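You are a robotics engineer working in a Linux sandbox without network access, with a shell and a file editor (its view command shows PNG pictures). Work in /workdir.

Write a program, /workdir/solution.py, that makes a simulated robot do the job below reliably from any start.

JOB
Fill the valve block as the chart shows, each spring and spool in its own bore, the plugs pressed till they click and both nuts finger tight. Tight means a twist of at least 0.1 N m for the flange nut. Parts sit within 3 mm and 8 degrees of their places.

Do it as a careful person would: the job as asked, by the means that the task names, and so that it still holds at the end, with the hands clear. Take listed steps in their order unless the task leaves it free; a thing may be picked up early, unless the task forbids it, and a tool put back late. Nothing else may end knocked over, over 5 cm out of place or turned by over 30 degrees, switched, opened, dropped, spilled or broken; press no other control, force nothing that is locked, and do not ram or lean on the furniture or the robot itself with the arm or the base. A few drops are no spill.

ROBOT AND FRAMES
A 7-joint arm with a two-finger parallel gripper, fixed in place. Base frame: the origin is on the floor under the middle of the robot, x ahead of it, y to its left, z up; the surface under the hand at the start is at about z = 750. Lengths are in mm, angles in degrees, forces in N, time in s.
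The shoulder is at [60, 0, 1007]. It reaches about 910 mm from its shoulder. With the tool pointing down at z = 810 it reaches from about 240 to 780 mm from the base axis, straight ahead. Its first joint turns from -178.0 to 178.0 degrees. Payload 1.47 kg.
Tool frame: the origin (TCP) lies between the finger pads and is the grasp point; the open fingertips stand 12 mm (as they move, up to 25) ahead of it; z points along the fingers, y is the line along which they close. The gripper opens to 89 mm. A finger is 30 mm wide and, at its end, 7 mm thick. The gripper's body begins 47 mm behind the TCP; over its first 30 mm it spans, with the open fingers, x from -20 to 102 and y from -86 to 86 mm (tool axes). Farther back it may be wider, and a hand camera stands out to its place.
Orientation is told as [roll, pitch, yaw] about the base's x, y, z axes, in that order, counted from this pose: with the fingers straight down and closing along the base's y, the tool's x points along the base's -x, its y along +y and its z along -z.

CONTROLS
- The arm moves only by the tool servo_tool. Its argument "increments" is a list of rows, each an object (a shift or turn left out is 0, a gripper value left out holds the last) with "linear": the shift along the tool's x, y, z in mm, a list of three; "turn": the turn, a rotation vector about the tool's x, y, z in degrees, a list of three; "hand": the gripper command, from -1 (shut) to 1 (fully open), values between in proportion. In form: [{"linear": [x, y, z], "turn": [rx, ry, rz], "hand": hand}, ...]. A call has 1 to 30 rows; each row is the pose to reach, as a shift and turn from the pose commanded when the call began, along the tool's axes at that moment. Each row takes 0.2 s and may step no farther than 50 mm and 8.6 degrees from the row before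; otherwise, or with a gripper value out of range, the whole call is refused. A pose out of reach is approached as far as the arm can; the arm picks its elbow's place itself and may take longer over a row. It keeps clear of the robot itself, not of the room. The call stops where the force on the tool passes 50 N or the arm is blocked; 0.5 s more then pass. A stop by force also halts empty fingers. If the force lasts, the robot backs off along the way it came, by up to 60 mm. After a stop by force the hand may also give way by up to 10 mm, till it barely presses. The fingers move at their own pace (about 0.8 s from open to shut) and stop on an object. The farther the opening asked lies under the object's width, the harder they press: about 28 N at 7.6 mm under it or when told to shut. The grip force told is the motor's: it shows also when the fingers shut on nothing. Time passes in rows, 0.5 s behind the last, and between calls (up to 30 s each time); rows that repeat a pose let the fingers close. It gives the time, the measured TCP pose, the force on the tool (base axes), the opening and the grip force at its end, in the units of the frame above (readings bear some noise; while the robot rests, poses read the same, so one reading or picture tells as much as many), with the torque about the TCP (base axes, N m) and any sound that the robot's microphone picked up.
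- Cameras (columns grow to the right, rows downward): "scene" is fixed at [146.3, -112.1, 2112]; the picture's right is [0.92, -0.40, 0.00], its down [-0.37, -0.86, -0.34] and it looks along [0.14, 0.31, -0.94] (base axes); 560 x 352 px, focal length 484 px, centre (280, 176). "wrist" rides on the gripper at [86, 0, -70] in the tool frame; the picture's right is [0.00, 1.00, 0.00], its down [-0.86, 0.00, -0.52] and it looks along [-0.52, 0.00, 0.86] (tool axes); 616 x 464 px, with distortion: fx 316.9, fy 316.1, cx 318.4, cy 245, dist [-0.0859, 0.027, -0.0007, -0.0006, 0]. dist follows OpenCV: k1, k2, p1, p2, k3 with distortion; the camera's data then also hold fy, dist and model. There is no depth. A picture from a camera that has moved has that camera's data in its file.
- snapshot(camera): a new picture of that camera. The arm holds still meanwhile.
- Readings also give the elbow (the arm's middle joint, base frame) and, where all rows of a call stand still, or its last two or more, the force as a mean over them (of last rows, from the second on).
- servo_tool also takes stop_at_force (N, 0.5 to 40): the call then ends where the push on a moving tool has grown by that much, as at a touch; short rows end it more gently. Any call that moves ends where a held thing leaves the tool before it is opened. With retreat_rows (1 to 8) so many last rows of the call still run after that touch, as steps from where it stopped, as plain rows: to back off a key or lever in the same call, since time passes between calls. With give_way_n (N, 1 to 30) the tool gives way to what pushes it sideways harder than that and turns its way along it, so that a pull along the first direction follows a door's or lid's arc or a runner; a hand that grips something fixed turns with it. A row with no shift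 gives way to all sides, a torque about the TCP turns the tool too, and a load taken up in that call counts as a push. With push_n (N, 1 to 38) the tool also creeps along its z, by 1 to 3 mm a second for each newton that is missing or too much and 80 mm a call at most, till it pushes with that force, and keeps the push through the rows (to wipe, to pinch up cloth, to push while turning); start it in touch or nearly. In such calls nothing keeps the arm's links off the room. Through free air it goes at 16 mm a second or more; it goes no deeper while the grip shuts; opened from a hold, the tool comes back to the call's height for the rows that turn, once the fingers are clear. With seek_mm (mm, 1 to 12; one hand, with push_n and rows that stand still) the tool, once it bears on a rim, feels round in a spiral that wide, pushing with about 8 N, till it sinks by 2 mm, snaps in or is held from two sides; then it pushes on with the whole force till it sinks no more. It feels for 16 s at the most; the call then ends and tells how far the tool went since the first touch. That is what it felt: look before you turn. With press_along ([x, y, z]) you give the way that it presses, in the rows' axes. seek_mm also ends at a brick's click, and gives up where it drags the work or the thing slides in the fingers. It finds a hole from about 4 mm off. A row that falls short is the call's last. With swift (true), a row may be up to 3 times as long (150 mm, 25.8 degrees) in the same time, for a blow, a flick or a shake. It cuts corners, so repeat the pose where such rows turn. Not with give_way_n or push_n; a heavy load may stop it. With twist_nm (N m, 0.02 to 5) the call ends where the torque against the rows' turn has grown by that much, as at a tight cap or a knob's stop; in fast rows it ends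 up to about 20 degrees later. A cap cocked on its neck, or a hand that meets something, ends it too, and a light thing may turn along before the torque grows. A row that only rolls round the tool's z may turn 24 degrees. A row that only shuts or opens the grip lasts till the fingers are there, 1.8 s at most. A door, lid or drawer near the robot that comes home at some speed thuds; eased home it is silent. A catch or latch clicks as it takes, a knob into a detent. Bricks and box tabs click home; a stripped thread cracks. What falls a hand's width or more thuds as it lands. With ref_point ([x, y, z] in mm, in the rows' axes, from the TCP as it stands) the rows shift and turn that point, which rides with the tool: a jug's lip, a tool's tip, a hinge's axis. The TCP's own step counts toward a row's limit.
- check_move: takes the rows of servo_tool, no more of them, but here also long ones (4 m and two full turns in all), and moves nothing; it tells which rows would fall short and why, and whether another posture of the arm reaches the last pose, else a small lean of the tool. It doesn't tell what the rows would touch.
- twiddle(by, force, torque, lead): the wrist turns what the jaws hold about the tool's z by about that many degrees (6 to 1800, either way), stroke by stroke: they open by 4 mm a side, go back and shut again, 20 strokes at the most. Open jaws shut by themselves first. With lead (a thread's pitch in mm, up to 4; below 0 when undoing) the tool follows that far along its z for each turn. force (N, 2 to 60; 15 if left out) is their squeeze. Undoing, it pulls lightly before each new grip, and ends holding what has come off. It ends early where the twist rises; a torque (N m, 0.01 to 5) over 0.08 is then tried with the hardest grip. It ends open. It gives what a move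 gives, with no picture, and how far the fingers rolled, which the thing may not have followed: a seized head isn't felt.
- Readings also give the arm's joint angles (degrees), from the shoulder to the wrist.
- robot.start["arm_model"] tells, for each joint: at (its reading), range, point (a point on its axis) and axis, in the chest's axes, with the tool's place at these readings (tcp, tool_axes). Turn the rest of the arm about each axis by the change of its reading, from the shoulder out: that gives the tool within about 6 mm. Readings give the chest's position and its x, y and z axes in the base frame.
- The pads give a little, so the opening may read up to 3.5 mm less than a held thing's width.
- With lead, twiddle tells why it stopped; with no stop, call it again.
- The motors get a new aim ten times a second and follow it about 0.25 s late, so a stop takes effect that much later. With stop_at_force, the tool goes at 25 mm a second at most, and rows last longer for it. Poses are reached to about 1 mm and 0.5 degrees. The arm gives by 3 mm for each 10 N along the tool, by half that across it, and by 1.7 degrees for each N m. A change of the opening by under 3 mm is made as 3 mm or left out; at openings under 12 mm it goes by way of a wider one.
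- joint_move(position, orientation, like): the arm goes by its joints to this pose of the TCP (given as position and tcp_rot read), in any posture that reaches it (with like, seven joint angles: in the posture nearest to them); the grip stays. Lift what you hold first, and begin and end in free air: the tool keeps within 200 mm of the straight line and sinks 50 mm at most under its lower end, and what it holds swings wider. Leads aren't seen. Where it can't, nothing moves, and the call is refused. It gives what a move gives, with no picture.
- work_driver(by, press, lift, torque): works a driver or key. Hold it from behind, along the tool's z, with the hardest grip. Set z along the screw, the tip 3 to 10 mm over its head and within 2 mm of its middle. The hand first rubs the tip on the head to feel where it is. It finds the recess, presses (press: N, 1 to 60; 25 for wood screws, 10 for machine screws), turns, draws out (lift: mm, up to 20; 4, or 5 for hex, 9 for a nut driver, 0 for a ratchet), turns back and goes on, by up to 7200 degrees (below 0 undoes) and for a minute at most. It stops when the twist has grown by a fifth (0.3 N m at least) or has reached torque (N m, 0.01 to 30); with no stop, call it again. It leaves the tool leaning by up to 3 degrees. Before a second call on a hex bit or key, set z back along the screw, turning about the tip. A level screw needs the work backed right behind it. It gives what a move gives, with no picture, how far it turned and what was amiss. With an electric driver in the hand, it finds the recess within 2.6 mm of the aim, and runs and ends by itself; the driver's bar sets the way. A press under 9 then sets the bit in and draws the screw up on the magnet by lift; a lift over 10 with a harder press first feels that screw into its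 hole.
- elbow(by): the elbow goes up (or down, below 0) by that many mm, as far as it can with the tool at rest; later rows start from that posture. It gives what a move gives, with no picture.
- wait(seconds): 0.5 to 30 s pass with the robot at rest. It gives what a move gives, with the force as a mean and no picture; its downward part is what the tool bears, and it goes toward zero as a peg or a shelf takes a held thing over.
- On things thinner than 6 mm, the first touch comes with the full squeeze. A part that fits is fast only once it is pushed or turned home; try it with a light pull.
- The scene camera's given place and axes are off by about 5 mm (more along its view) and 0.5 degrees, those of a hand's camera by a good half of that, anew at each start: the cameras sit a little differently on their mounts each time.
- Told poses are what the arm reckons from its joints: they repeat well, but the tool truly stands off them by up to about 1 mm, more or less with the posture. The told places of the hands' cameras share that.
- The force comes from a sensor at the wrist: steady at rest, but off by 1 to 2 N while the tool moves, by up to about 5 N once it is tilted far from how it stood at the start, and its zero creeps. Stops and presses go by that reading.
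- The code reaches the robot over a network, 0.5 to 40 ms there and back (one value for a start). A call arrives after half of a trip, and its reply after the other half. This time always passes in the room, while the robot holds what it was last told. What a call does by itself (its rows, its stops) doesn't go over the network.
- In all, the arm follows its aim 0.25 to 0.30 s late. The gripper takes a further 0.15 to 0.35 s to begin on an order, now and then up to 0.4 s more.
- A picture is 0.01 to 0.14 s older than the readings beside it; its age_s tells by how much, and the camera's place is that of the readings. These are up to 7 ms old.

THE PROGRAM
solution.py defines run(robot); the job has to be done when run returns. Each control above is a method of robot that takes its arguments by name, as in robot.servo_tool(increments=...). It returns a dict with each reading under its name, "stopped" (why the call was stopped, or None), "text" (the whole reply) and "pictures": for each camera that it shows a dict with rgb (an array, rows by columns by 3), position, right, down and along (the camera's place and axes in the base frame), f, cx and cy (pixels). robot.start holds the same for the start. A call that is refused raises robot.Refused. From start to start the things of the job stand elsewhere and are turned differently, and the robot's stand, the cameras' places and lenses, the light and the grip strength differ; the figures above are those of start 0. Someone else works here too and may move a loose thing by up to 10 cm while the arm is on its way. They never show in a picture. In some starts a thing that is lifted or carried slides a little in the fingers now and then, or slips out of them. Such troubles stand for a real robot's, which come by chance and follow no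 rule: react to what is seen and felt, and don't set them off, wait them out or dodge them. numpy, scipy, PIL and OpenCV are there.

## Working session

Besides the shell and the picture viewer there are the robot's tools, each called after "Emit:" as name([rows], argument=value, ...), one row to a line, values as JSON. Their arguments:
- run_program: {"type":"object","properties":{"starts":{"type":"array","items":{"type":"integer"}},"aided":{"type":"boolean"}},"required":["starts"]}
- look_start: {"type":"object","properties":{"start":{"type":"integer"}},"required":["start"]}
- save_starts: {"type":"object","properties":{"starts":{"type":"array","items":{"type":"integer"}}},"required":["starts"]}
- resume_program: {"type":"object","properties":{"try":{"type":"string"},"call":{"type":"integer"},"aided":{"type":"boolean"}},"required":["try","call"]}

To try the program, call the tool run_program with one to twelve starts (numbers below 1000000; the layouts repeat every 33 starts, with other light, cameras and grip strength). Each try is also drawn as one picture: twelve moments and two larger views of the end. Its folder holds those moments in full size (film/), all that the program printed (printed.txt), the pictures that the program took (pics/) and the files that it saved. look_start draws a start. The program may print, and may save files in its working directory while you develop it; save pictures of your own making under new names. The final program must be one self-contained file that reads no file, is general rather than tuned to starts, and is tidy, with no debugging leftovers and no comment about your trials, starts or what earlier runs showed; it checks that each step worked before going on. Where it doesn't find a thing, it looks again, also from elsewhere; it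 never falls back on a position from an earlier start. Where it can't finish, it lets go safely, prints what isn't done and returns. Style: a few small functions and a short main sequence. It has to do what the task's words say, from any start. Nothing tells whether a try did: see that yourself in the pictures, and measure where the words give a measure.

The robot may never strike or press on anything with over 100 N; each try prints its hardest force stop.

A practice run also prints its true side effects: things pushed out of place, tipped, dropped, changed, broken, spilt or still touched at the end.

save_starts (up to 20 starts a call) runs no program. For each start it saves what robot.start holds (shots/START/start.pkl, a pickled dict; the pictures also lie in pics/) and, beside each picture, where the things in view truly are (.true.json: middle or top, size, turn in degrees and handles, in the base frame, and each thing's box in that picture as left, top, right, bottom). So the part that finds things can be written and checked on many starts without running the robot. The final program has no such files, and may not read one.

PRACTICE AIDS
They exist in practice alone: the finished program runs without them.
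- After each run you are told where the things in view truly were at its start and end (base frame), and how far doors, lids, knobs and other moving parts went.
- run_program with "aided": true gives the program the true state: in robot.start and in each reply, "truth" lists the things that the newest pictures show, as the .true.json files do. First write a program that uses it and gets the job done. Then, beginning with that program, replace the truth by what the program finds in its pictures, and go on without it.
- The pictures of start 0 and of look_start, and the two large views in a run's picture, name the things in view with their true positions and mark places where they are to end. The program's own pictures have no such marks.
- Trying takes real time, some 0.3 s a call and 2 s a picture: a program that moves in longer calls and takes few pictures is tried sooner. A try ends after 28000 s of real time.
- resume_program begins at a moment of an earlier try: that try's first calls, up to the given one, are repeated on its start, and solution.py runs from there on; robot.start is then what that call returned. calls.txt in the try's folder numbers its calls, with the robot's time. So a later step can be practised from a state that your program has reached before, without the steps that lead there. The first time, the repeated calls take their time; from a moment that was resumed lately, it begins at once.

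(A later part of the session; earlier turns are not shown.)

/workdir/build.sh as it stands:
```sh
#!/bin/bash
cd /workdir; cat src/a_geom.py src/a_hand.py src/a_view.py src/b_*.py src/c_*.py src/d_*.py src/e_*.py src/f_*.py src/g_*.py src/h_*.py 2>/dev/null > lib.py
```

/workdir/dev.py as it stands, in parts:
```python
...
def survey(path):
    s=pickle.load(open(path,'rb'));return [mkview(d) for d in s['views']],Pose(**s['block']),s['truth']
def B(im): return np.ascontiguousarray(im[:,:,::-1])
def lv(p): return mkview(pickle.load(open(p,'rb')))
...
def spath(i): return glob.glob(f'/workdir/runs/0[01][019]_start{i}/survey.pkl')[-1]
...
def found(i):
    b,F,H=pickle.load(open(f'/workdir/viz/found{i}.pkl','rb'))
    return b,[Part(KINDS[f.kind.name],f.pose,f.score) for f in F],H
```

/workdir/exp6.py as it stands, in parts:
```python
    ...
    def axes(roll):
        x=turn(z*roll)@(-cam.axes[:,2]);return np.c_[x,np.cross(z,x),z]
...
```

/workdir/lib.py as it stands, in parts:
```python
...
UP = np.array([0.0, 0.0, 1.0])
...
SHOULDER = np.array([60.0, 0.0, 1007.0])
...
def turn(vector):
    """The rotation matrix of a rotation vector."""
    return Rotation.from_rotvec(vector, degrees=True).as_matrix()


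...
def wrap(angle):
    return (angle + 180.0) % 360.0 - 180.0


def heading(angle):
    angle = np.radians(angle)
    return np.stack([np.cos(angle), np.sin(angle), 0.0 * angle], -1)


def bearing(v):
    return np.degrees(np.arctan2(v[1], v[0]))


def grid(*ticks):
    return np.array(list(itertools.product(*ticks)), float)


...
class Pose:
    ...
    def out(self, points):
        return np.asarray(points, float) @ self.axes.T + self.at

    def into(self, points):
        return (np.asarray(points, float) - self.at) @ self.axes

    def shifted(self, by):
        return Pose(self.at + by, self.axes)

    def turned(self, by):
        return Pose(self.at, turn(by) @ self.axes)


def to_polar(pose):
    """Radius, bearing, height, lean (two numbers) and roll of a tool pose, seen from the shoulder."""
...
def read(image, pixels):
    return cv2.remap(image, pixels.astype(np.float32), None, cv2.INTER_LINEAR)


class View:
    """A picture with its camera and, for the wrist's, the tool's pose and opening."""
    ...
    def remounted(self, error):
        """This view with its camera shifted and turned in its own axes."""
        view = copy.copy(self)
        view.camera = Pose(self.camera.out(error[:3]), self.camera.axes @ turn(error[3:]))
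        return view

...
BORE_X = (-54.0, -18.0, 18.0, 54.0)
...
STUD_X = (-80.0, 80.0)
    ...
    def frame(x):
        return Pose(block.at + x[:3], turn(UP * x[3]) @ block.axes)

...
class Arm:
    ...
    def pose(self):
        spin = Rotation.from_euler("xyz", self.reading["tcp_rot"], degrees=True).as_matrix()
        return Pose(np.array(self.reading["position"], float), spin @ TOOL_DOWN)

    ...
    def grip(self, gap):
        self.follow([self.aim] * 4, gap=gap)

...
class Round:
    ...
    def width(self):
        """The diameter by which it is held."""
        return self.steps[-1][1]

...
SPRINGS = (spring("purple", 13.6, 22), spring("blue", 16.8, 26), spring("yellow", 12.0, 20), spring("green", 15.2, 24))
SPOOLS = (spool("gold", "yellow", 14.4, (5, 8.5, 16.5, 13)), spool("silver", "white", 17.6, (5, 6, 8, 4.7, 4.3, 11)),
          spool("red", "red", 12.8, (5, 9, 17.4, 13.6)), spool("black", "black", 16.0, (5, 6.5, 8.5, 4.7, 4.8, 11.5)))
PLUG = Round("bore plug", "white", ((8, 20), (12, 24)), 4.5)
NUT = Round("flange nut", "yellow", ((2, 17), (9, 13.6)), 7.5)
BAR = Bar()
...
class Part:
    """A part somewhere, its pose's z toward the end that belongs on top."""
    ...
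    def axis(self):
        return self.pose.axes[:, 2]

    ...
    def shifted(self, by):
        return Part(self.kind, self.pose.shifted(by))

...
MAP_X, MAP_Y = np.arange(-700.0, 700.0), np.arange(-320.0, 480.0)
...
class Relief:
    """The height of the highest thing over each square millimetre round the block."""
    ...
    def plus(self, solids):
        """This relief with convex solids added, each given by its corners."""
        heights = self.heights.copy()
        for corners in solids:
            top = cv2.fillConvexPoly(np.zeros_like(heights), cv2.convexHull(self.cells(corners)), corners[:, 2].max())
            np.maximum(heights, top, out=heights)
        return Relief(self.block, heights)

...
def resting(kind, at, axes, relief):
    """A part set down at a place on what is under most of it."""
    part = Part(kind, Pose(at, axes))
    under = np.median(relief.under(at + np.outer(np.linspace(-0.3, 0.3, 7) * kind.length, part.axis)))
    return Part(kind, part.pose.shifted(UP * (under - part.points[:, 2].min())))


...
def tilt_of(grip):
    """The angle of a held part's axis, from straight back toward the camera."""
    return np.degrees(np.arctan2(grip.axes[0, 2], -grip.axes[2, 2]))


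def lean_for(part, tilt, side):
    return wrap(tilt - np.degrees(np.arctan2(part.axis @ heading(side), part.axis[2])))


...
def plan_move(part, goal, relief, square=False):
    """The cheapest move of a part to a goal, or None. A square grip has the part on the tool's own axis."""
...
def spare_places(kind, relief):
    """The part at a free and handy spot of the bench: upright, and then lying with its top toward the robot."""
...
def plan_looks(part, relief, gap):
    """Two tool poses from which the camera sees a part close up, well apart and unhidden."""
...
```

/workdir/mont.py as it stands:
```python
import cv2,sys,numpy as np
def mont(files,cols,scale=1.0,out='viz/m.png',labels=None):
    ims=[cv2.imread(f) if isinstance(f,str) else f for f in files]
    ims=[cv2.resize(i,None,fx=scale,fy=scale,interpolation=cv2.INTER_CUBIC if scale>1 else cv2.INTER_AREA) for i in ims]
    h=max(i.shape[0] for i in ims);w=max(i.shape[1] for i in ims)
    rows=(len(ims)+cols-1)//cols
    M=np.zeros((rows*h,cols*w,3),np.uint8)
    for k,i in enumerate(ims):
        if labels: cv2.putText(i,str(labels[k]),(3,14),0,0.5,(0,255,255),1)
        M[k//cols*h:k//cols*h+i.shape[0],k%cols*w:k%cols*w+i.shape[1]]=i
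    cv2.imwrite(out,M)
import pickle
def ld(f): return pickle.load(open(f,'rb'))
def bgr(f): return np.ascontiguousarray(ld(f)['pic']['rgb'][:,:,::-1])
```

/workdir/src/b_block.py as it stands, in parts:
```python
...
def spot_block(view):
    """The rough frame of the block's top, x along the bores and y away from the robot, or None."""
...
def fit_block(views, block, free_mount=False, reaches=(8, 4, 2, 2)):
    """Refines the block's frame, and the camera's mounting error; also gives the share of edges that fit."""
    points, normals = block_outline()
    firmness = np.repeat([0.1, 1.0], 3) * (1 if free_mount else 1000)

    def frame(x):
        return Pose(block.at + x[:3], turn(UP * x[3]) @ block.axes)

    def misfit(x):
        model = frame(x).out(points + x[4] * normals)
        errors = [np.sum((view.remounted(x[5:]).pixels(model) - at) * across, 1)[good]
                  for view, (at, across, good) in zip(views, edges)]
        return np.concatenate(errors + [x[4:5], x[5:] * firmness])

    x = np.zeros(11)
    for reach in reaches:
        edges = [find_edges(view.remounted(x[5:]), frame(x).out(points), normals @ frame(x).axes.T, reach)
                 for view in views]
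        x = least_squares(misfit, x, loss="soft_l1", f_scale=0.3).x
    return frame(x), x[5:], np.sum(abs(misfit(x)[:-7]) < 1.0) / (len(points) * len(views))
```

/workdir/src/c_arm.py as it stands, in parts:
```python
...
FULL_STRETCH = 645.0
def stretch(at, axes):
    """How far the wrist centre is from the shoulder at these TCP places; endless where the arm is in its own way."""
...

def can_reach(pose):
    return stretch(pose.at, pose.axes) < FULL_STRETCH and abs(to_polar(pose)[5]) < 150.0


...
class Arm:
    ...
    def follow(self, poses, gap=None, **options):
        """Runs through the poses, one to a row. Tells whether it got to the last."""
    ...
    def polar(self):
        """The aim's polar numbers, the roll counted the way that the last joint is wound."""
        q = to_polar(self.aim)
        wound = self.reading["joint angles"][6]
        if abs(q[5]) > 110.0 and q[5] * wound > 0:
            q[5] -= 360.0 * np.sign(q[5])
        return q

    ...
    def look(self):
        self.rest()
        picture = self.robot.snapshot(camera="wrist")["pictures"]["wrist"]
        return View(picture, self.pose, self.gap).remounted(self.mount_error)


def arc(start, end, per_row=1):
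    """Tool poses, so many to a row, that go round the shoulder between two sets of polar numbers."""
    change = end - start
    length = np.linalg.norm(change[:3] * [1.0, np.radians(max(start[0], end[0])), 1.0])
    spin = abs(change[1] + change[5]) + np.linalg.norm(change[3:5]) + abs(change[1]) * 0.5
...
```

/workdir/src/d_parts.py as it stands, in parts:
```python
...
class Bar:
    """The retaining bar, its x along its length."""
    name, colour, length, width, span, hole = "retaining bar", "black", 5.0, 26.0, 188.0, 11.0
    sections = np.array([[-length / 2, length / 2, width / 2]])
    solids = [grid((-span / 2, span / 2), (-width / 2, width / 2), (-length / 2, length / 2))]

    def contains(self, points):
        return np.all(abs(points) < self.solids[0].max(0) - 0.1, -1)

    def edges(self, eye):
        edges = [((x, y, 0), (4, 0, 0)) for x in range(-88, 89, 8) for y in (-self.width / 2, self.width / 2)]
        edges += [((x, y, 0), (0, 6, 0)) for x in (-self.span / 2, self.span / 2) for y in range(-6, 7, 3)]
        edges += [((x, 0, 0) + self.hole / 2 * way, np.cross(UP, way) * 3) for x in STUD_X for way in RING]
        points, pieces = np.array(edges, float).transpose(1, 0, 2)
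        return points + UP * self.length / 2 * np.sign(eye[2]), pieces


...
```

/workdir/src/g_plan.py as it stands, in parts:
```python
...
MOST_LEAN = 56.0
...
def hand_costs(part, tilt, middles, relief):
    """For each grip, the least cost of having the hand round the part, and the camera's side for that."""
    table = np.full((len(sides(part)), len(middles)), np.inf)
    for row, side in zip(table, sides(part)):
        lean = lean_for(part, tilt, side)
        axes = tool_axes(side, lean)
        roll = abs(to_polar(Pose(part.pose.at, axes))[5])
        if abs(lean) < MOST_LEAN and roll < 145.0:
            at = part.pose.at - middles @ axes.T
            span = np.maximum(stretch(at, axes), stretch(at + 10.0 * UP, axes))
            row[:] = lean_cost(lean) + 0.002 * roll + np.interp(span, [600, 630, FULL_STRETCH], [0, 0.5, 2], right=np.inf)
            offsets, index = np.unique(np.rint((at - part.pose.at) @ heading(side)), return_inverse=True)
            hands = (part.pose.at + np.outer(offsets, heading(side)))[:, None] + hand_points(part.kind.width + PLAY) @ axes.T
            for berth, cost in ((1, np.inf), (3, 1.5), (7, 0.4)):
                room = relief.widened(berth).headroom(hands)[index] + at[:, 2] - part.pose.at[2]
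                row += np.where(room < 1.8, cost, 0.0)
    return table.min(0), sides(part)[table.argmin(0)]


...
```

View /workdir/viz/m.png

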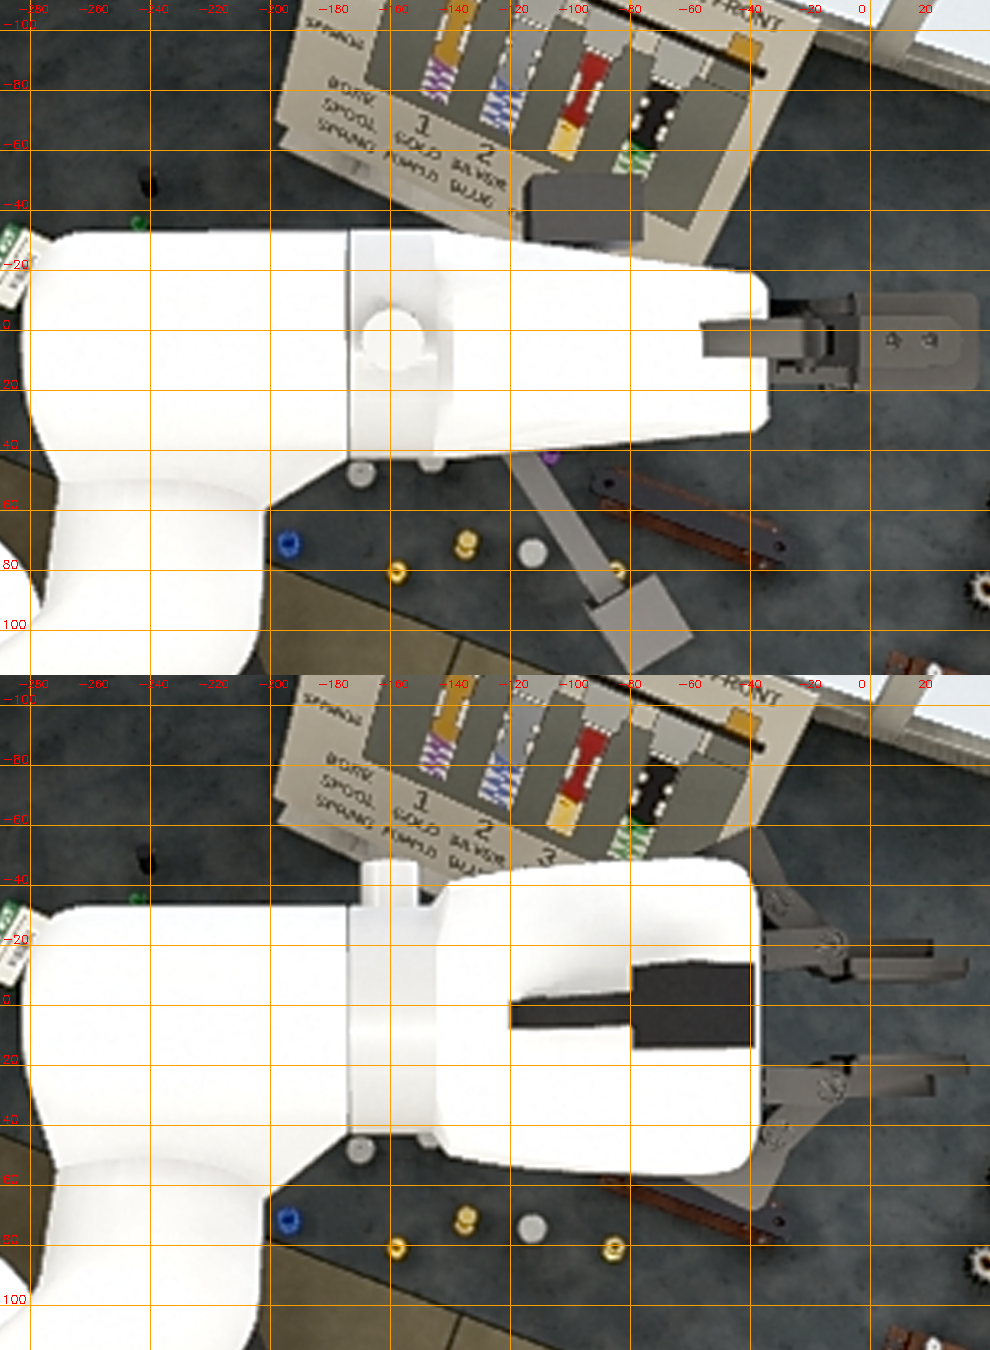

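View /workdir/viz/m2.png

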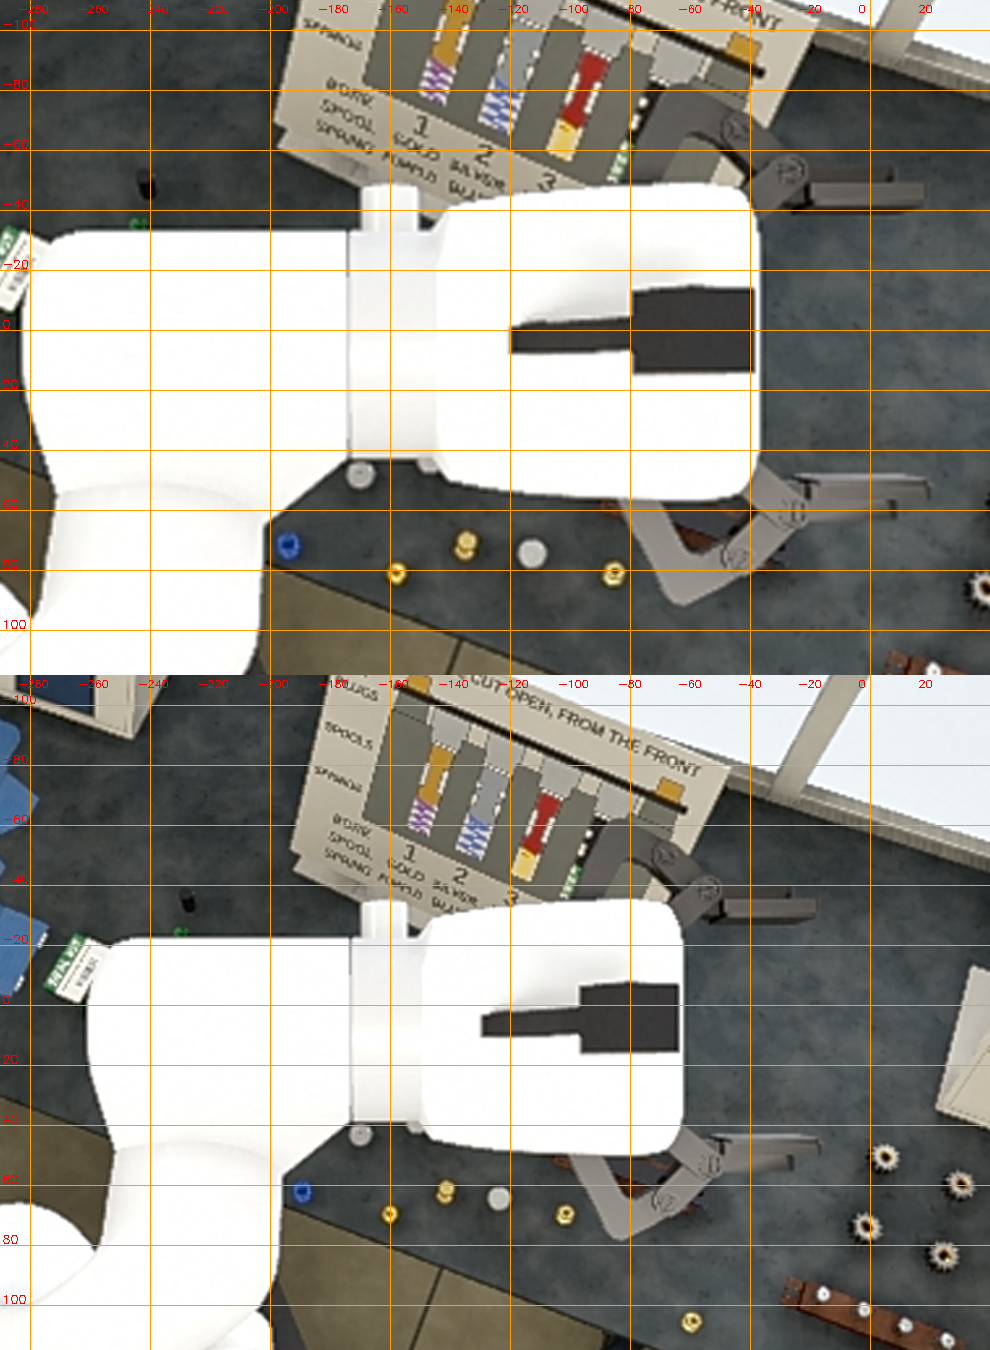

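```bash
cd /workdir
cat > src/a_hand.py <<'EOF'


# ---------------------------------------------------------------- the hand's shape

OPEN = 88.8
PLAY = 9.0
PAD_HALF = 15.0
# A finger's stretches, counted back from its tip: from, to, thickness and half width.
FINGER_STEPS = ((0, 8, 7, PAD_HALF), (8, 16, 10, PAD_HALF), (16, 30, 13, PAD_HALF), (30, 46, 19, PAD_HALF),
                (46, 54, 26, PAD_HALF), (54, 62, 38, PAD_HALF), (62, 105, 52, 9.0))
# The gripper's body, the box on its back, the camera and its strut, as ranges along the tool's axes.
HAND_BOXES = (((-25, 25), (-51, 51), (-77, -46)), ((-31, 31), (-52, 52), (-110, -77)), ((-39, 39), (-54, 54), (-205, -110)),
              ((-59, -30), (-21, 21), (-125, -85)), ((75, 112), (-14, 14), (-103, -66)), ((30, 90), (-7, 7), (-128, -92)))
WRIST_RING = np.vstack([118.0 * heading(np.arange(0.0, 360.0, 10.0)) + UP * z for z in (-205, -250, -290)])


def tip_ahead(gap):
    """How far the fingertips stand ahead of the TCP at this opening."""
    return np.interp(gap, [0, 14, 22, 31, 44, 67, 89], [24.3, 24.8, 24.7, 24.4, 23.2, 19.3, 11.9])


def finger_boxes(gap, closing=0.0):
    """The room of the fingers, while they close by so much, as ranges along the tool's axes."""
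    tip, inner = tip_ahead(gap), (gap - closing) / 2
    return [((-half, half), (side * inner, side * (gap / 2 + thick)), (tip - far, tip - near))
            for near, far, thick, half in FINGER_STEPS for side in (-1, 1)]


@lru_cache
def hand_points(gap):
    """Points on the skin of the fingers, the hand and the wrist, in the tool frame."""
    points = [WRIST_RING]
    for box in finger_boxes(gap, PLAY) + list(HAND_BOXES):
        spacing = 4.0 if box[2][1] > -20 else 8.0
        solid = grid(*[np.linspace(a, b, int(abs(b - a) / spacing) + 2) for a, b in box])
        points.append(solid[np.any((solid == solid.min(0)) | (solid == solid.max(0)), 1)])
    return np.vstack(points)
EOF
./build.sh; cat > t10.py <<'EOF'
from dev import *
import time,sys
from multiprocessing import Pool
cv2.setNumThreads(1)
def job(i):
    b,F,H=found(i);t0=time.time()
    b=Pose(np.r_[b.at[:2],832],b.axes)
    fixed=Relief(b,H);F=[f if f.kind is BAR else resting(f.kind,f.pose.at,f.pose.axes,fixed) for f in F]
    at=lambda k,x,low:Part(k,Pose(b.out([x,0,low+k.length/2]),b.axes))
    goals=[at(k,x,-6) for k,x in zip(SPRINGS+SPOOLS,BORE_X*2)]+[at(PLUG,x,-8) for x in BORE_X]+[at(BAR,0,21)]+[at(NUT,x,26) for x in STUD_X]
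    o=[];seated=[]
    for g in goals:
        cands=[f for f in F if f.kind is g.kind];p=cands[0];F.remove(p)
        R=fixed.plus([s for f in F+seated for s in f.solids])
        try: plan_looks(p,R,OPEN)
        except Trouble: o.append('NOLOOK')
        for n in range(3):
            tag=''
            ps=[p]+([Part(p.kind,p.pose.turned(UP*180))] if p.kind in SPRINGS and abs(p.axis[2])<.9 else [])
            for up in ((0,3,6,9) if p.kind in SPRINGS else (0,)):
                ms=[(plan_move(q,g.shifted(UP*up),R,g.kind is NUT),q) for q in ps]
                m,q=min(ms,key=lambda x:x[0].cost if x[0] else 1e9)
                if m: p=q;break
            if not m:
                tag='via '
                for sp in spare_places(p.kind,R):
                    m=plan_move(p,sp,R)
                    if m: break
            if not m: o.append(f'FAIL {g.kind.name} {b.into(p.pose.at).round()}');break
            t=tilt_of(m.grip)
            if m.cost>3.2 or tag: o.append(f"{tag}{g.kind.name[:8]} {'up%d '%up if up else ''}c{m.cost:.1f} l{lean_for(p,t,m.pick_side):.0f}/{lean_for(m.goal,t,m.place_side):.0f} g{m.grip.at[0]:.0f},{m.grip.at[2]-24.7:.0f}")
            if not tag: break
            p=m.goal
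        if g.kind is PLUG: seated.append(g)
        if g.kind is BAR: seated.append(at(BAR,0,12))
    return f"{i} {time.time()-t0:.0f}s "+'; '.join(o)
if __name__=='__main__':
    for r in Pool(2).map(job,[int(a) for a in sys.argv[1:]] or range(33),1): print(r)
EOF
export OMP_NUM_THREADS=1 OPENBLAS_NUM_THREADS=1; python -c "
from lib import *
print(len(hand_points(22.0)))"; time python t10.py
```

```text
4184
0 15s 
1 14s 
2 25s yellow s c5.0 l8/8 g12,3; via flange n c1.4 l8/8 g-2,-2
3 25s NOLOOK; FAIL black spool [153. 304. -72.]; bore plu c3.3 l22/22 g-12,1
4 25s bore plu c4.4 l38/38 g-12,2
5 28s bore plu c3.4 l15/15 g-12,1; via flange n c3.3 l30/30 g-10,-1
6 38s via blue spr up9 c1.2 l6/8 g6,0; blue spr up3 c6.3 l52/-38 g-4,5; via flange n c1.3 l0/0 g8,-2
7 13s 
8 13s 
9 20s FAIL flange nut [-13.  73. -76.]
10 16s via flange n c3.0 l22/22 g-10,-1
11 34s yellow s c3.2 l22/22 g-12,-1; bore plu c3.7 l22/22 g-14,2
12 35s purple s up9 c6.3 l51/-38 g-6,3; via black sp c1.1 l2/0 g0,-6; black sp c5.6 l45/-45 g0,7; via flange n c1.2 l0/0 g6,-2
13 22s yellow s c3.4 l22/22 g-12,-1
14 26s black sp c5.4 l-37/52 g-2,6
15 17s via flange n c1.3 l8/8 g-6,-2
16 22s silver s c4.5 l-32/52 g-2,1
17 24s bore plu c3.7 l22/22 g-10,2
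18 42s purple s up9 c6.0 l-41/45 g4,3; bore plu c4.4 l38/38 g-14,1
19 16s via flange n c2.0 l-8/-8 g-2,-1
20 14s 
21 15s black sp c5.3 l-39/52 g-2,5
22 46s via purple s up9 c0.8 l0/0 g-2,-1; purple s up9 c6.4 l52/-38 g-6,4
23 27s red spoo c3.9 l38/38 g-6,7; via black sp c7.6 l47/52 g-4,7; black sp c5.5 l52/-38 g-2,7
24 13s 
25 28s purple s up9 c6.7 l52/-38 g-6,4
26 19s FAIL flange nut [ 37.  55. -76.]
27 22s via gold spo c4.3 l15/15 g-24,-8; gold spo c5.7 l-37/52 g0,5
28 29s yellow s c3.8 l30/30 g-12,0; FAIL flange nut [ 81.  72. -76.]
29 14s 
30 16s 
31 32s green sp up3 c7.7 l53/-30 g-6,4
32 15s 
real	6m22.513s
user	12m27.329s
sys	0m1.216s
```

```bash
cd /workdir && cat > t12.py <<'EOF'
from dev import *
ims=[]
for i in (9,26,28,5,10):
    b,F,H=found(i)
    fixed=Relief(b,H)
    R=fixed.plus([s for f in F for s in f.solids])
    im=cv2.applyColorMap(((R.heights-750)*2).clip(0,255).astype(np.uint8),cv2.COLORMAP_JET)[::-1][280:600,500:900]
    ims.append(cv2.resize(im,None,fx=1.3,fy=1.3))
    for f in F:
        if f.kind is NUT:
            q=b.into(f.pose.at)
            col=H[:,int(q[0]+700)]
            front=MAP_Y[(col>800)&(MAP_Y>40)]
            print(i,q,'r',np.linalg.norm((f.pose.at-SHOULDER)[:2]).round(),'chart front',front[:1],'back-bearing',wrap(bearing(b.axes[:,1])-bearing(f.pose.at-SHOULDER)).round())
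mont(ims,3,1,labels=(9,26,28,5,10))
EOF
python t12.py
```

```text
9 [ 99.84 -79.86 -78.57] r 592.0 chart front [136.] back-bearing 25.0
9 [-12.72  73.25 -77.37] r 704.0 chart front [128.] back-bearing 11.0
26 [367.84 -55.01 -78.02] r 660.0 chart front [] back-bearing 39.0
26 [ 36.59  54.56 -78.02] r 628.0 chart front [103.] back-bearing 8.0
28 [ 242.   -167.2   -78.23] r 391.0 chart front [] back-bearing 12.0
28 [ 81.2   72.   -78.83] r 627.0 chart front [109.] back-bearing -7.0
5 [308.99  19.84 -78.42] r 799.0 chart front [] back-bearing 31.0
5 [-69.86 -99.84 -78.42] r 569.0 chart front [102.] back-bearing 3.0
10 [ 100.53 -185.68  -78.02] r 498.0 chart front [81.] back-bearing 30.0
10 [391.51 -44.14 -78.02] r 787.0 chart front [] back-bearing 43.0
```

View /workdir/viz/m.png

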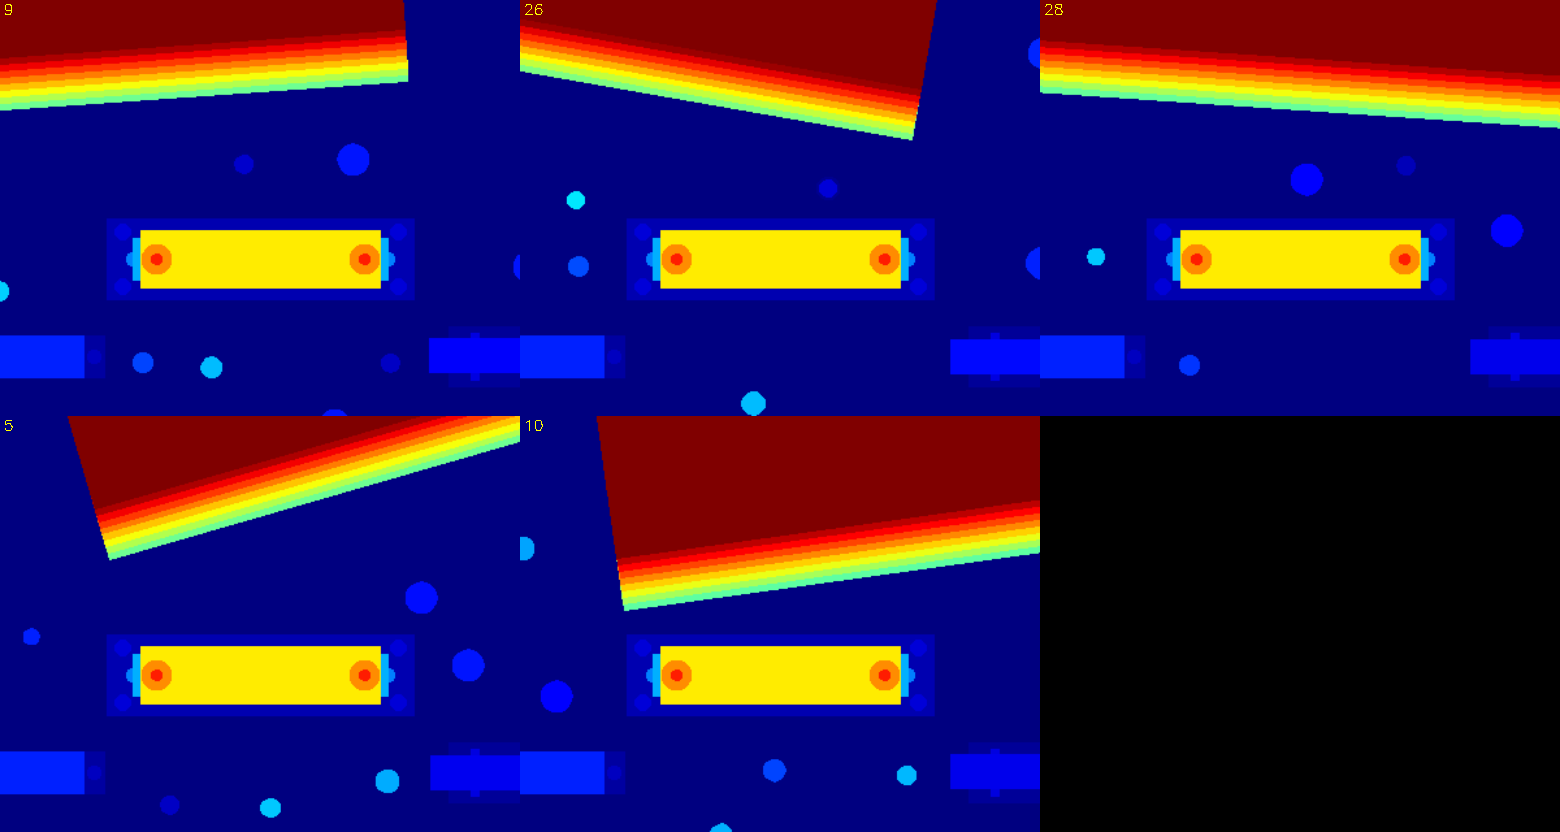

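```bash
cd /workdir && cat > t13.py <<'EOF'
from dev import *
ims=[]
for n in ('blue_over','gold_over','black_over','silver_over','plug0_over','nut0_over','gold_done','blue_done'):
    v=lv(f'runs/007_start0/{n}.pkl')
    ims.append(B(v.rgb)[130:400,168:468])
mont(ims,4,1.2)
EOF
python t13.py
```

```text
(no output)
```

View /workdir/viz/m.png

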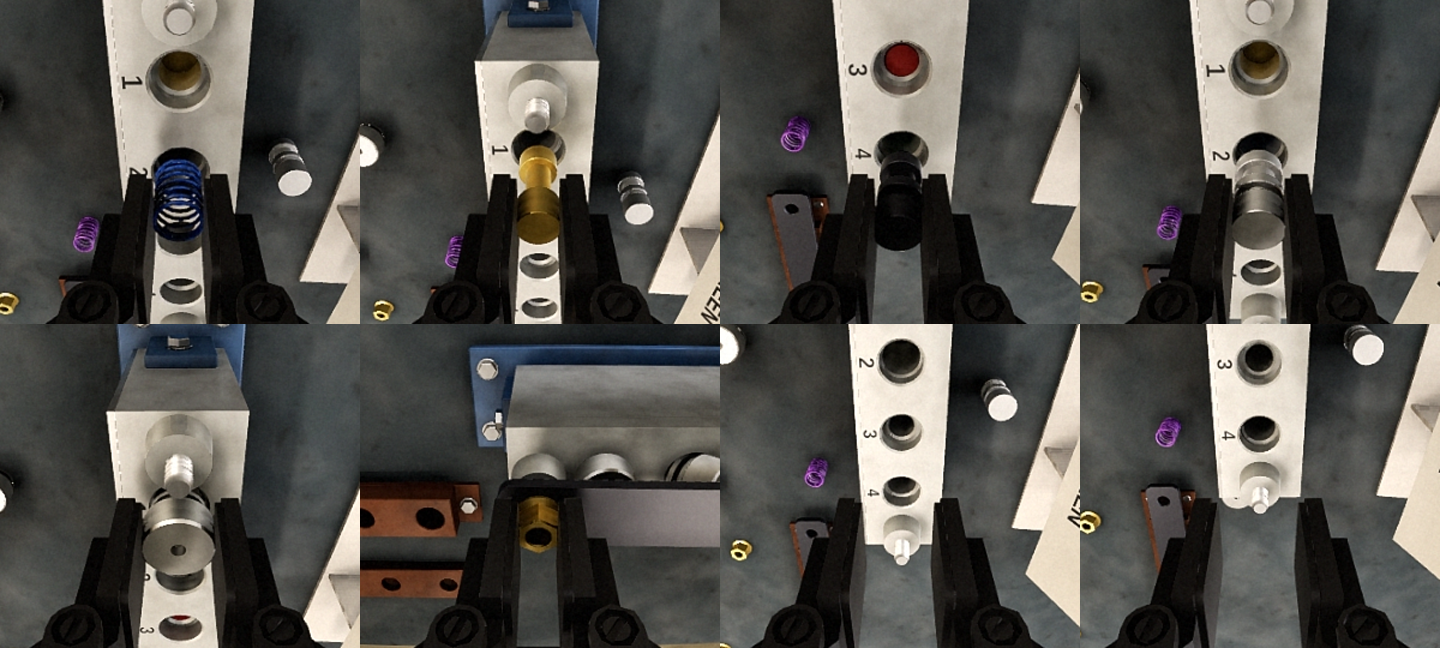

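```bash
cd /workdir && python - <<'EOF'
import re
def sub(f,a,b):
    s=open(f).read();assert a in s,(f,a);open(f,'w').write(s.replace(a,b))
sub('src/c_arm.py','''def can_reach(pose):
    return stretch(pose.at, pose.axes) < FULL_STRETCH and abs(to_polar(pose)[5]) < 150.0
''','''def roll_share(pose):
    """How much of the last joint's range a pose may use up."""
    q = to_polar(pose)
    return (abs(q[5]) + 0.7 * abs(q[3])) / 168.0


def can_reach(pose):
    return stretch(pose.at, pose.axes) < FULL_STRETCH and roll_share(pose) < 1.0
''')
sub('src/c_arm.py','''        return View(picture, self.pose, self.gap).remounted(self.mount_error)
''','''        return View(picture, self.pose, self.gap).remounted(self.mount_error)

    def look_from(self, pose):
        """A picture from a pose that is reached through free air."""
        self.follow(arc(self.polar(), to_polar(pose)))
        return self.look()
''')
sub('src/g_plan.py','''        roll = abs(to_polar(Pose(part.pose.at, axes))[5])
        if abs(lean) < MOST_LEAN and roll < 145.0:''','''        roll = roll_share(Pose(part.pose.at, axes))
        if abs(lean) < MOST_LEAN and roll < 1.0:''')
sub('src/g_plan.py','0.002 * roll + np','0.5 * roll ** 2 + np')
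sub('src/d_parts.py','''    solids = [grid((-span / 2, span / 2), (-width''','''    solids = [grid(np.linspace(-span / 2, span / 2, 25), (-width''')
# block fit at the known height
sub('src/b_block.py','''        return Pose(block.at + x[:3], turn(UP * x[3]) @ block.axes)''','''        return Pose(block.at + [x[0], x[1], 0.0], turn(UP * x[2]) @ block.axes)''')
s=open('src/b_block.py').read()
s=s.replace('x[4] * normals','x[3] * normals').replace('x[4:5]','x[3:4]').replace('x[5:]','x[4:]').replace('np.zeros(11)','np.zeros(10)')
open('src/b_block.py','w').write(s)
EOF
cat > t14.py <<'EOF'
from dev import *
from multiprocessing import Pool
cv2.setNumThreads(1)
def job(i):
    s=pickle.load(open(spath(i),'rb'));v,b,T=survey(spath(i));m=s['m']
    inv=np.r_[-turn(m[3:]).T@m[:3],-m[3:]]
    v=[x.remounted(inv) for x in v[:4]]
    r=spot_block(v[0])
    b1,_,q1=fit_block(v[:1],r)
    b2,m2,q=fit_block(v,b1,True,(12,8,4,2,2))
    return f"{i} {b.into(b1.at)} {q1:.2f} {b.into(b2.at)} {wrap(bearing(b2.axes[:,0])-bearing(b.axes[:,0])):.2f} {m2} {m2-m} {q:.2f}"
if __name__=='__main__':
    for r in Pool(2).map(job,range(33),1): print(r)
EOF
./build.sh; export OMP_NUM_THREADS=1 OPENBLAS_NUM_THREADS=1; time python t14.py
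```

```text
0 [-1.43  1.89  0.61] 0.94 [ 0.01 -0.03  0.61] 0.00 [-0.52  2.18 -0.88  0.02  0.35  0.28] [-0.08  1.08 -0.56  0.2   0.02  0.01] 0.91
1 [-1.51  1.76  0.32] 0.80 [ 0.02 -0.02  0.32] -0.01 [ 1.6   2.58 -4.74  0.17 -0.02 -0.01] [ 0.05  0.58 -0.32  0.11 -0.01 -0.01] 0.93
2 [4.22 0.12 1.24] 0.77 [ 0.03 -0.06  1.24] 0.01 [-4.37  3.11  2.77  0.55  0.09  0.21] [-0.01  1.8  -1.03  0.32  0.01 -0.03] 0.90
3 [-0.45  0.67 -0.05] 0.75 [-0.01  0.   -0.05] -0.00 [-0.45 -0.46  3.44 -0.24  0.29  0.03] [ 0.02 -0.02  0.06  0.   -0.    0.  ] 0.89
4 [-2.55 -1.03 -0.92] 0.95 [-0.05  0.03 -0.92] -0.00 [ 1.76 -1.9   1.52 -0.17  0.14  0.16] [ 0.06 -1.84  0.91 -0.37 -0.02 -0.01] 0.91
5 [-1.75 -0.5   0.48] 0.94 [ 0.02 -0.01  0.48] -0.00 [-0.3  -1.1  -0.15 -0.15  0.4   0.11] [-0.07  0.92 -0.5   0.18  0.02  0.01] 0.93
6 [-1.19  1.86  0.41] 0.89 [ 0.03 -0.02  0.41] 0.00 [ 3.75  2.49  2.08  0.13 -0.46  0.11] [-0.04  0.63 -0.4   0.11  0.01  0.01] 0.92
7 [0.34 4.17 0.27] 0.97 [ 0.01 -0.02  0.27] -0.00 [-0.48  4.93 -1.13  0.15  0.02 -0.19] [ 0.01  0.49 -0.25  0.09 -0.   -0.  ] 0.93
8 [3.9  2.42 1.05] 0.93 [ 0.04 -0.05  1.05] -0.01 [-3.33  4.2  -2.33  0.3  -0.08 -0.03] [-0.27  1.63 -1.04  0.29  0.07  0.04] 0.91
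9 [0.9  2.08 0.33] 0.87 [ 0.02 -0.02  0.33] 0.01 [-1.19  2.42 -1.98  0.07  0.05 -0.17] [-0.03  0.58 -0.3   0.11  0.01 -0.  ] 0.89
10 [1.9  2.06 2.08] 0.93 [ 0.03 -0.08  2.08] 0.02 [ 0.46  6.   -0.08  0.72 -0.45 -0.06] [ 0.24  3.17 -1.85  0.56 -0.05 -0.08] 0.88
11 [-1.66  0.05 -0.15] 0.83 [-0.01  0.   -0.15] 0.01 [ 1.6  -0.13  2.42 -0.07  0.    0.  ] [ 0.03 -0.19  0.11 -0.04 -0.01 -0.01] 0.89
12 [-1.16 -1.4   0.05] 0.95 [ 0.   -0.    0.05] -0.00 [ 0.14 -2.06 -0.83 -0.15  0.17  0.35] [ 0.04  0.06 -0.05  0.01 -0.01 -0.  ] 0.92
13 [-0.58  4.52 -0.09] 0.93 [-0.    0.   -0.09] 0.00 [ 2.29  4.37 -2.44 -0.03 -0.37 -0.25] [-0.01 -0.14  0.08 -0.03  0.    0.  ] 0.93
14 [ 0.38 -2.27 -0.02] 0.92 [-0.    0.   -0.02] 0.00 [-0.22  0.16  2.13  0.53 -0.04  0.16] [ 0.08 -0.03 -0.   -0.01 -0.02 -0.01] 0.93
15 [-0.57 -2.57 -0.03] 0.90 [-0.01 -0.   -0.03] 0.00 [ 1.82 -1.96 -2.75  0.13 -0.24  0.08] [-0.05 -0.01  0.02  0.    0.01  0.  ] 0.92
16 [-3.72 -0.94  1.22] 0.86 [ 0.05 -0.05  1.22] 0.00 [ 1.68 -0.01  1.61  0.13  0.35  0.24] [-0.15  1.73 -1.05  0.31  0.04  0.02] 0.92
17 [-0.61  1.6   0.48] 0.80 [ 0.02 -0.02  0.48] -0.00 [ 1.62  0.76  2.13 -0.22 -0.2  -0.  ] [ 0.15  0.81 -0.42  0.16 -0.03 -0.02] 0.92
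18 [1.84 1.36 0.8 ] 0.89 [ 0.02 -0.02  0.8 ] -0.00 [-3.03  2.13 -0.78  0.13  0.22  0.11] [-0.01  1.32 -0.68  0.25  0.   -0.01] 0.91
19 [ 1.73 -2.83 -0.51] 0.84 [-0.03  0.02 -0.51] 0.00 [-2.83 -3.54  1.96 -0.14  0.2   0.1 ] [ 0.05 -0.93  0.51 -0.18 -0.01 -0.01] 0.91
20 [1.92 2.57 0.66] 0.89 [ 0.02 -0.04  0.66] 0.01 [-1.26  4.    1.19  0.27 -0.14 -0.29] [-0.07  1.11 -0.61  0.21  0.02  0.  ] 0.92
21 [ 0.5  -4.47  1.02] 0.59 [-0.02 -0.02  1.02] 0.01 [ -0.21  -0.87 -11.64   0.68  -0.26  -0.25] [ 0.19  1.63 -1.25  0.29 -0.05 -0.04] 0.93
22 [1.84 0.18 0.05] 0.81 [-0.   -0.    0.05] 0.00 [-1.13 -0.63  2.82 -0.2  -0.08  0.  ] [-0.    0.08 -0.05  0.02  0.   -0.  ] 0.90
23 [0.13 1.04 0.31] 0.89 [ 0.01 -0.01  0.31] -0.00 [ 0.92  1.72 -4.21  0.14 -0.18  0.14] [-0.06  0.61 -0.34  0.12  0.02  0.02] 0.93
24 [-2.3  -0.19  0.16] 0.81 [ 0.02 -0.01  0.16] 0.01 [ 2.72 -1.51 -4.73 -0.27 -0.25  0.06] [ 0.02  0.3  -0.18  0.06 -0.   -0.01] 0.90
25 [-0.96 -0.04  0.18] 0.69 [ 0.01 -0.01  0.18] -0.00 [ 0.14  0.17 -7.67  0.01  0.04  0.38] [ 0.01  0.33 -0.2   0.06 -0.   -0.  ] 0.93
26 [ 1.63 -1.75 -1.52] 0.75 [-0.08  0.06 -1.52] -0.02 [-3.71 -3.39  2.31 -0.3   0.26 -0.03] [ 0.07 -2.6   1.56 -0.49 -0.02  0.02] 0.88
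27 [-0.64  1.49 -1.75] 0.64 [-0.1   0.08 -1.75] 0.00 [-1.89 -0.94  6.26 -0.42  0.3   0.16] [ 0.69 -3.5   1.96 -0.68 -0.18 -0.07] 0.88
28 [-0.49  1.11  1.27] 0.82 [ 0.05 -0.05  1.27] 0.02 [-0.3   1.43  2.24  0.01  0.18  0.37] [-0.05  2.06 -1.14  0.38  0.02 -0.01] 0.89
29 [ 1.01 -0.79  0.13] 0.72 [ 0.01 -0.01  0.13] 0.00 [-0.72 -1.01  3.44 -0.07 -0.18 -0.3 ] [ 0.01  0.23 -0.11  0.04 -0.   -0.  ] 0.92
30 [-1.95 -1.68  0.07] 0.68 [-0.   -0.    0.07] 0.00 [ 1.66 -1.51  5.53 -0.03  0.12 -0.21] [-0.01  0.14 -0.1   0.03  0.    0.  ] 0.91
31 [ 3.84  0.12 -1.32] 0.84 [-0.05  0.04 -1.32] -0.02 [ 0.08 -2.84 -2.1  -0.59 -0.76 -0.3 ] [ 0.04 -2.56  1.31 -0.5  -0.02  0.02] 0.89
32 [-2.8   3.55  0.22] 0.92 [ 0.01 -0.01  0.22] -0.01 [0.78 4.66 0.04 0.22 0.39 0.32] [-0.08  0.4  -0.21  0.08  0.02  0.01] 0.91
real	0m29.982s
user	0m54.797s
sys	0m1.976s
```

```bash
cd /workdir && python - <<'EOF'
from dev import *
v,b,T=survey(spath(0))
seen=set()
for t in T:
    if t['name'] not in seen: print({k:x for k,x in t.items() if k!='box'});seen.add(t['name'])
for i in range(33):
    v,b,T=survey(spath(i))
    print(i,sorted({t['foot_top_z'][0] for t in T if 'plug' in t['name'] or 'nut' in t['name']}),end='; ')
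EOF
tail -42 runs/007_start0/log.txt | cut -c1-330
```

```text
{'name': 'purple spring', 'centre': [476.0, 225.0, 761.0], 'size': [14.0, 14.0, 22.0], 'yaw': -93.0, 'tilt': 0, 'foot_top_z': [750.0, 772.0]}
{'name': 'gold spool', 'centre': [366.0, 174.0, 771.0], 'size': [14.0, 14.0, 43.0], 'yaw': 30.0, 'tilt': 0, 'foot_top_z': [750.0, 793.0]}
{'name': 'blue spring', 'centre': [224.0, 239.0, 763.0], 'size': [17.0, 17.0, 26.0], 'yaw': -150.0, 'tilt': 0, 'foot_top_z': [750.0, 776.0]}
{'name': 'silver spool', 'centre': [520.0, 359.0, 769.0], 'size': [18.0, 18.0, 39.0], 'yaw': -3.0, 'tilt': 0, 'foot_top_z': [750.0, 789.0]}
{'name': 'yellow spring', 'centre': [302.0, 179.0, 760.0], 'size': [12.0, 12.0, 20.0], 'yaw': -73.0, 'tilt': 0, 'foot_top_z': [750.0, 770.0]}
{'name': 'red spool', 'centre': [105.0, 511.0, 772.0], 'size': [13.0, 13.0, 45.0], 'yaw': -154.0, 'tilt': 0, 'foot_top_z': [750.0, 795.0]}
{'name': 'green spring', 'centre': [213.0, 585.0, 762.0], 'size': [15.0, 15.0, 24.0], 'yaw': 117.0, 'tilt': 0, 'foot_top_z': [750.0, 774.0]}
{'name': 'black spool', 'centre': [235.0, 622.0, 770.0], 'size': [16.0, 16.0, 41.0], 'yaw': -132.0, 'tilt': 0, 'foot_top_z': [750.0, 791.0]}
{'name': 'retaining bar', 'centre': [566.0, 120.0, 764.0], 'size': [188.0, 26.0, 5.0], 'yaw': -45.0, 'tilt': 0, 'foot_top_z': [762.0, 767.0]}
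{'name': 'bore plug', 'centre': [418.0, 145.0, 760.0], 'size': [24.0, 24.0, 20.0], 'yaw': 114.0, 'tilt': 0, 'foot_top_z': [750.0, 770.0]}
{'name': 'flange nut', 'centre': [552.0, -56.0, 755.0], 'size': [17.0, 17.0, 11.0], 'yaw': -79.0, 'tilt': 0, 'foot_top_z': [750.0, 761.0]}
{'name': 'valve chart', 'centre': [575.0, 515.0, 908.0], 'size': [420.0, 193.0, 315.0], 'yaw': -51.0, 'tilt': 0, 'foot_top_z': [750.0, 1065.0]}
{'name': 'pinion pin', 'centre': [682.0, -88.0, 772.0], 'size': [12.0, 12.0, 36.0], 'yaw': -45.0, 'tilt': 0, 'foot_top_z': [754.0, 790.0]}
{'name': 'planet pinion', 'centre': [831.0, 18.0, 760.0], 'size': [33.0, 33.0, 20.0], 'yaw': -24.0, 'tilt': 0, 'foot_top_z': [750.0, 770.0]}
{'name': 'seal kit', 'centre': [85.0, 594.0, 759.0], 'size': [75.0, 48.0, 18.0], 'yaw': 41.0, 'tilt': 0, 'foot_top_z': [750.0, 768.0]}
{'name': 'blue mailer right inner wall', 'centre': [14.0, 654.0, 751.0], 'handles': [[31.0, 637.0, 751.0]], 'moves': 'turns', 'axis': [-0.71, -0.71, 0.0], 'pivot': [-9.0, 677.0, 751.0], 'now': 0.0, 'shut_open': [90.0, 0.0]}
{'name': 'blue mailer right wall top', 'centre': [-11.0, 679.0, 751.0], 'moves': 'turns', 'axis': [-0.71, -0.71, 0.0], 'pivot': [-14.0, 681.0, 751.0], 'now': 0.0, 'shut_open': [90.0, 0.0]}
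{'name': 'blue mailer right back ear', 'centre': [17.0, 774.0, 751.0], 'handles': [[28.0, 758.0, 751.0]], 'moves': 'turns', 'axis': [-0.71, -0.71, 0.0], 'pivot': [1.0, 793.0, 751.0], 'now': 0.0, 'shut_open': [90.0, 0.0]}
{'name': 'blue mailer right outer wall', 'centre': [-37.0, 704.0, 751.0], 'moves': 'turns', 'axis': [-0.71, -0.71, 0.0], 'pivot': [-60.0, 727.0, 751.0], 'now': -0.0, 'shut_open': [90.0, 0.0]}
{'name': 'blue mailer right front ear', 'centre': [-107.0, 650.0, 751.0], 'handles': [[-90.0, 639.0, 751.0]], 'moves': 'turns', 'axis': [-0.71, -0.71, 0.0], 'pivot': [-126.0, 666.0, 751.0], 'now': -0.0, 'shut_open': [90.0, 0.0]}
0 [750.0]; 1 [750.0]; 2 [750.0]; 3 [750.0]; 4 [750.0]; 5 [750.0]; 6 [750.0]; 7 [750.0]; 8 [750.0]; 9 [750.0]; 10 [750.0]; 11 [750.0]; 12 [750.0]; 13 [750.0]; 14 [750.0]; 15 [750.0]; 16 [750.0]; 17 [750.0]; 18 [750.0]; 19 [750.0]; 20 [750.0]; 21 [750.0]; 22 [750.0]; 23 [750.0]; 24 [750.0]; 25 [750.0]; 26 [750.0]; 27 [750.0]; 28 [750.0]; 29 [750.0]; 30 [750.0]; 31 [750.0]; 32 [750.0]; finger_gap: 21.2
grasp_force: 0.0
joint angles: [40.7, 14.7, 8.5, 112.4, -3.1, 53.8, 155.9]
elbow: [148.9, 87.0, 1277.1]
chest position: [0.0, -0.1, 1007.1]
chest axes: [[1.0, 0.0, 0.0], [0.0, 1.0, 0.0], [0.0, 0.0, 1.0]]
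stops so far: 2, the hardest at 50 N
fingers rolled: 1050.0
strokes: 7
tw 522.6 [403.2, 388.7, 883.8] [0.4, -0.4, 0.0] [0.07, 0.07, -0.01] 21.2 0.0 the twist at the wrist rose to the torque asked for {'mean force': [0.48, -0.46, -0.09], 'stops so far': '2, the hardest at 50 N', 'fingers rolled': 423.0, 'strokes': 5}
[-80.44   0.65  52.35] [0.5, -0.3, -129.5]
   truth [([-80.8, 0.7, 27.6], 0, [854.0, 864.0])]
nut1 grip 536.8 [552.1, -55.5, 778.4] [0.4, -0.6, -0.2] [0.09, 0.07, 0.0] 13.3 27.7  {'mean force': [0.43, -0.6, -0.14], 'stops so far': '2, the hardest at 50 N'}
 lifted 538.8 [552.3, -56.3, 818.8] [0.3, -0.5, -0.4] [0.07, 0.07, -0.01] 13.3 27.9  {'mean force': [0.36, -0.56, -0.35], 'stops so far': '2, the hardest at 50 N'}
 in 547.2 [518.4, 277.8, 901.2] [-0.4, -0.7, 2.5] [0.08, 0.06, -0.01] 13.3 27.9 stopped in row 5: the force on the tool changed by as much as was aske {'stops so far': '2, the hardest at 50 N'}
[79.43  4.   69.75]
tw 566.9 [520.7, 276.7, 899.4] [0.0, -0.4, 0.0] [0.08, 0.09, -0.01] 0.0 22.8 the grip shut on nothing {'mean force': [0.14, -0.55, 0.47], 'stops so far': '2, the hardest at 50 N', 'fingers rolled': 170.0, 'strokes': 2}
[81.84  4.86 67.95] [0.6, 0.3, -124.9]
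time: 566.9
position: [520.7, 276.7, 899.4]
tcp_rot: [0.6, 0.3, -124.9]
wrist_force: [0.0, -0.4, 0.0]
mean force: [0.14, -0.55, 0.47]
wrist_torque: [0.08, 0.09, -0.01]
finger_gap: 0.0
grasp_force: 22.8
joint angles: [15.9, 16.9, 16.7, 107.8, -6.3, 55.7, -19.7]
elbow: [183.8, 51.0, 1273.0]
chest position: [0.0, -0.1, 1007.1]
chest axes: [[1.0, 0.0, 0.0], [0.0, 1.0, 0.0], [0.0, 0.0, 1.0]]
stops so far: 2, the hardest at 50 N
fingers rolled: 170.0
strokes: 2
stopped: the grip shut on nothing
tw 569.0 [520.7, 276.7, 899.4] [-0.1, -0.6, 0.1] [0.1, 0.08, -0.01] 0.0 22.7 the jaws are shut, and hold nothing {'mean force': [-0.05, -0.47, 0.14], 'stops so far': '2, the hardest at 50 N', 'fingers rolled': 0.0, 'strokes': 0}
[81.84  4.86 67.95] [0.6, 0.3, -124.9]
tw 571.1 [520.7, 276.7, 899.4] [0.0, -0.7, 0.2] [0.09, 0.08, -0.02] 0.0 22.0 the jaws are shut, and hold nothing {'mean force': [-0.06, -0.61, 0.16], 'stops so far': '2, the hardest at 50 N', 'fingers rolled': 0.0, 'strokes': 0}
[81.84  4.86 67.95] [0.6, 0.3, -124.9]
tw 573.2 [520.7, 276.6, 899.4] [0.0, -0.7, 0.2] [0.08, 0.07, -0.01] 0.0 22.9 the jaws are shut, and hold nothing {'mean force': [-0.06, -0.67, 0.21], 'stops so far': '2, the hardest at 50 N', 'fingers rolled': 0.0, 'strokes': 0}
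[81.91  4.78 67.95] [0.6, 0.3, -124.9]
   truth [([-80.8, 0.7, 27.6], 0, [854.0, 864.0])]
576.5 606.214647769928
```

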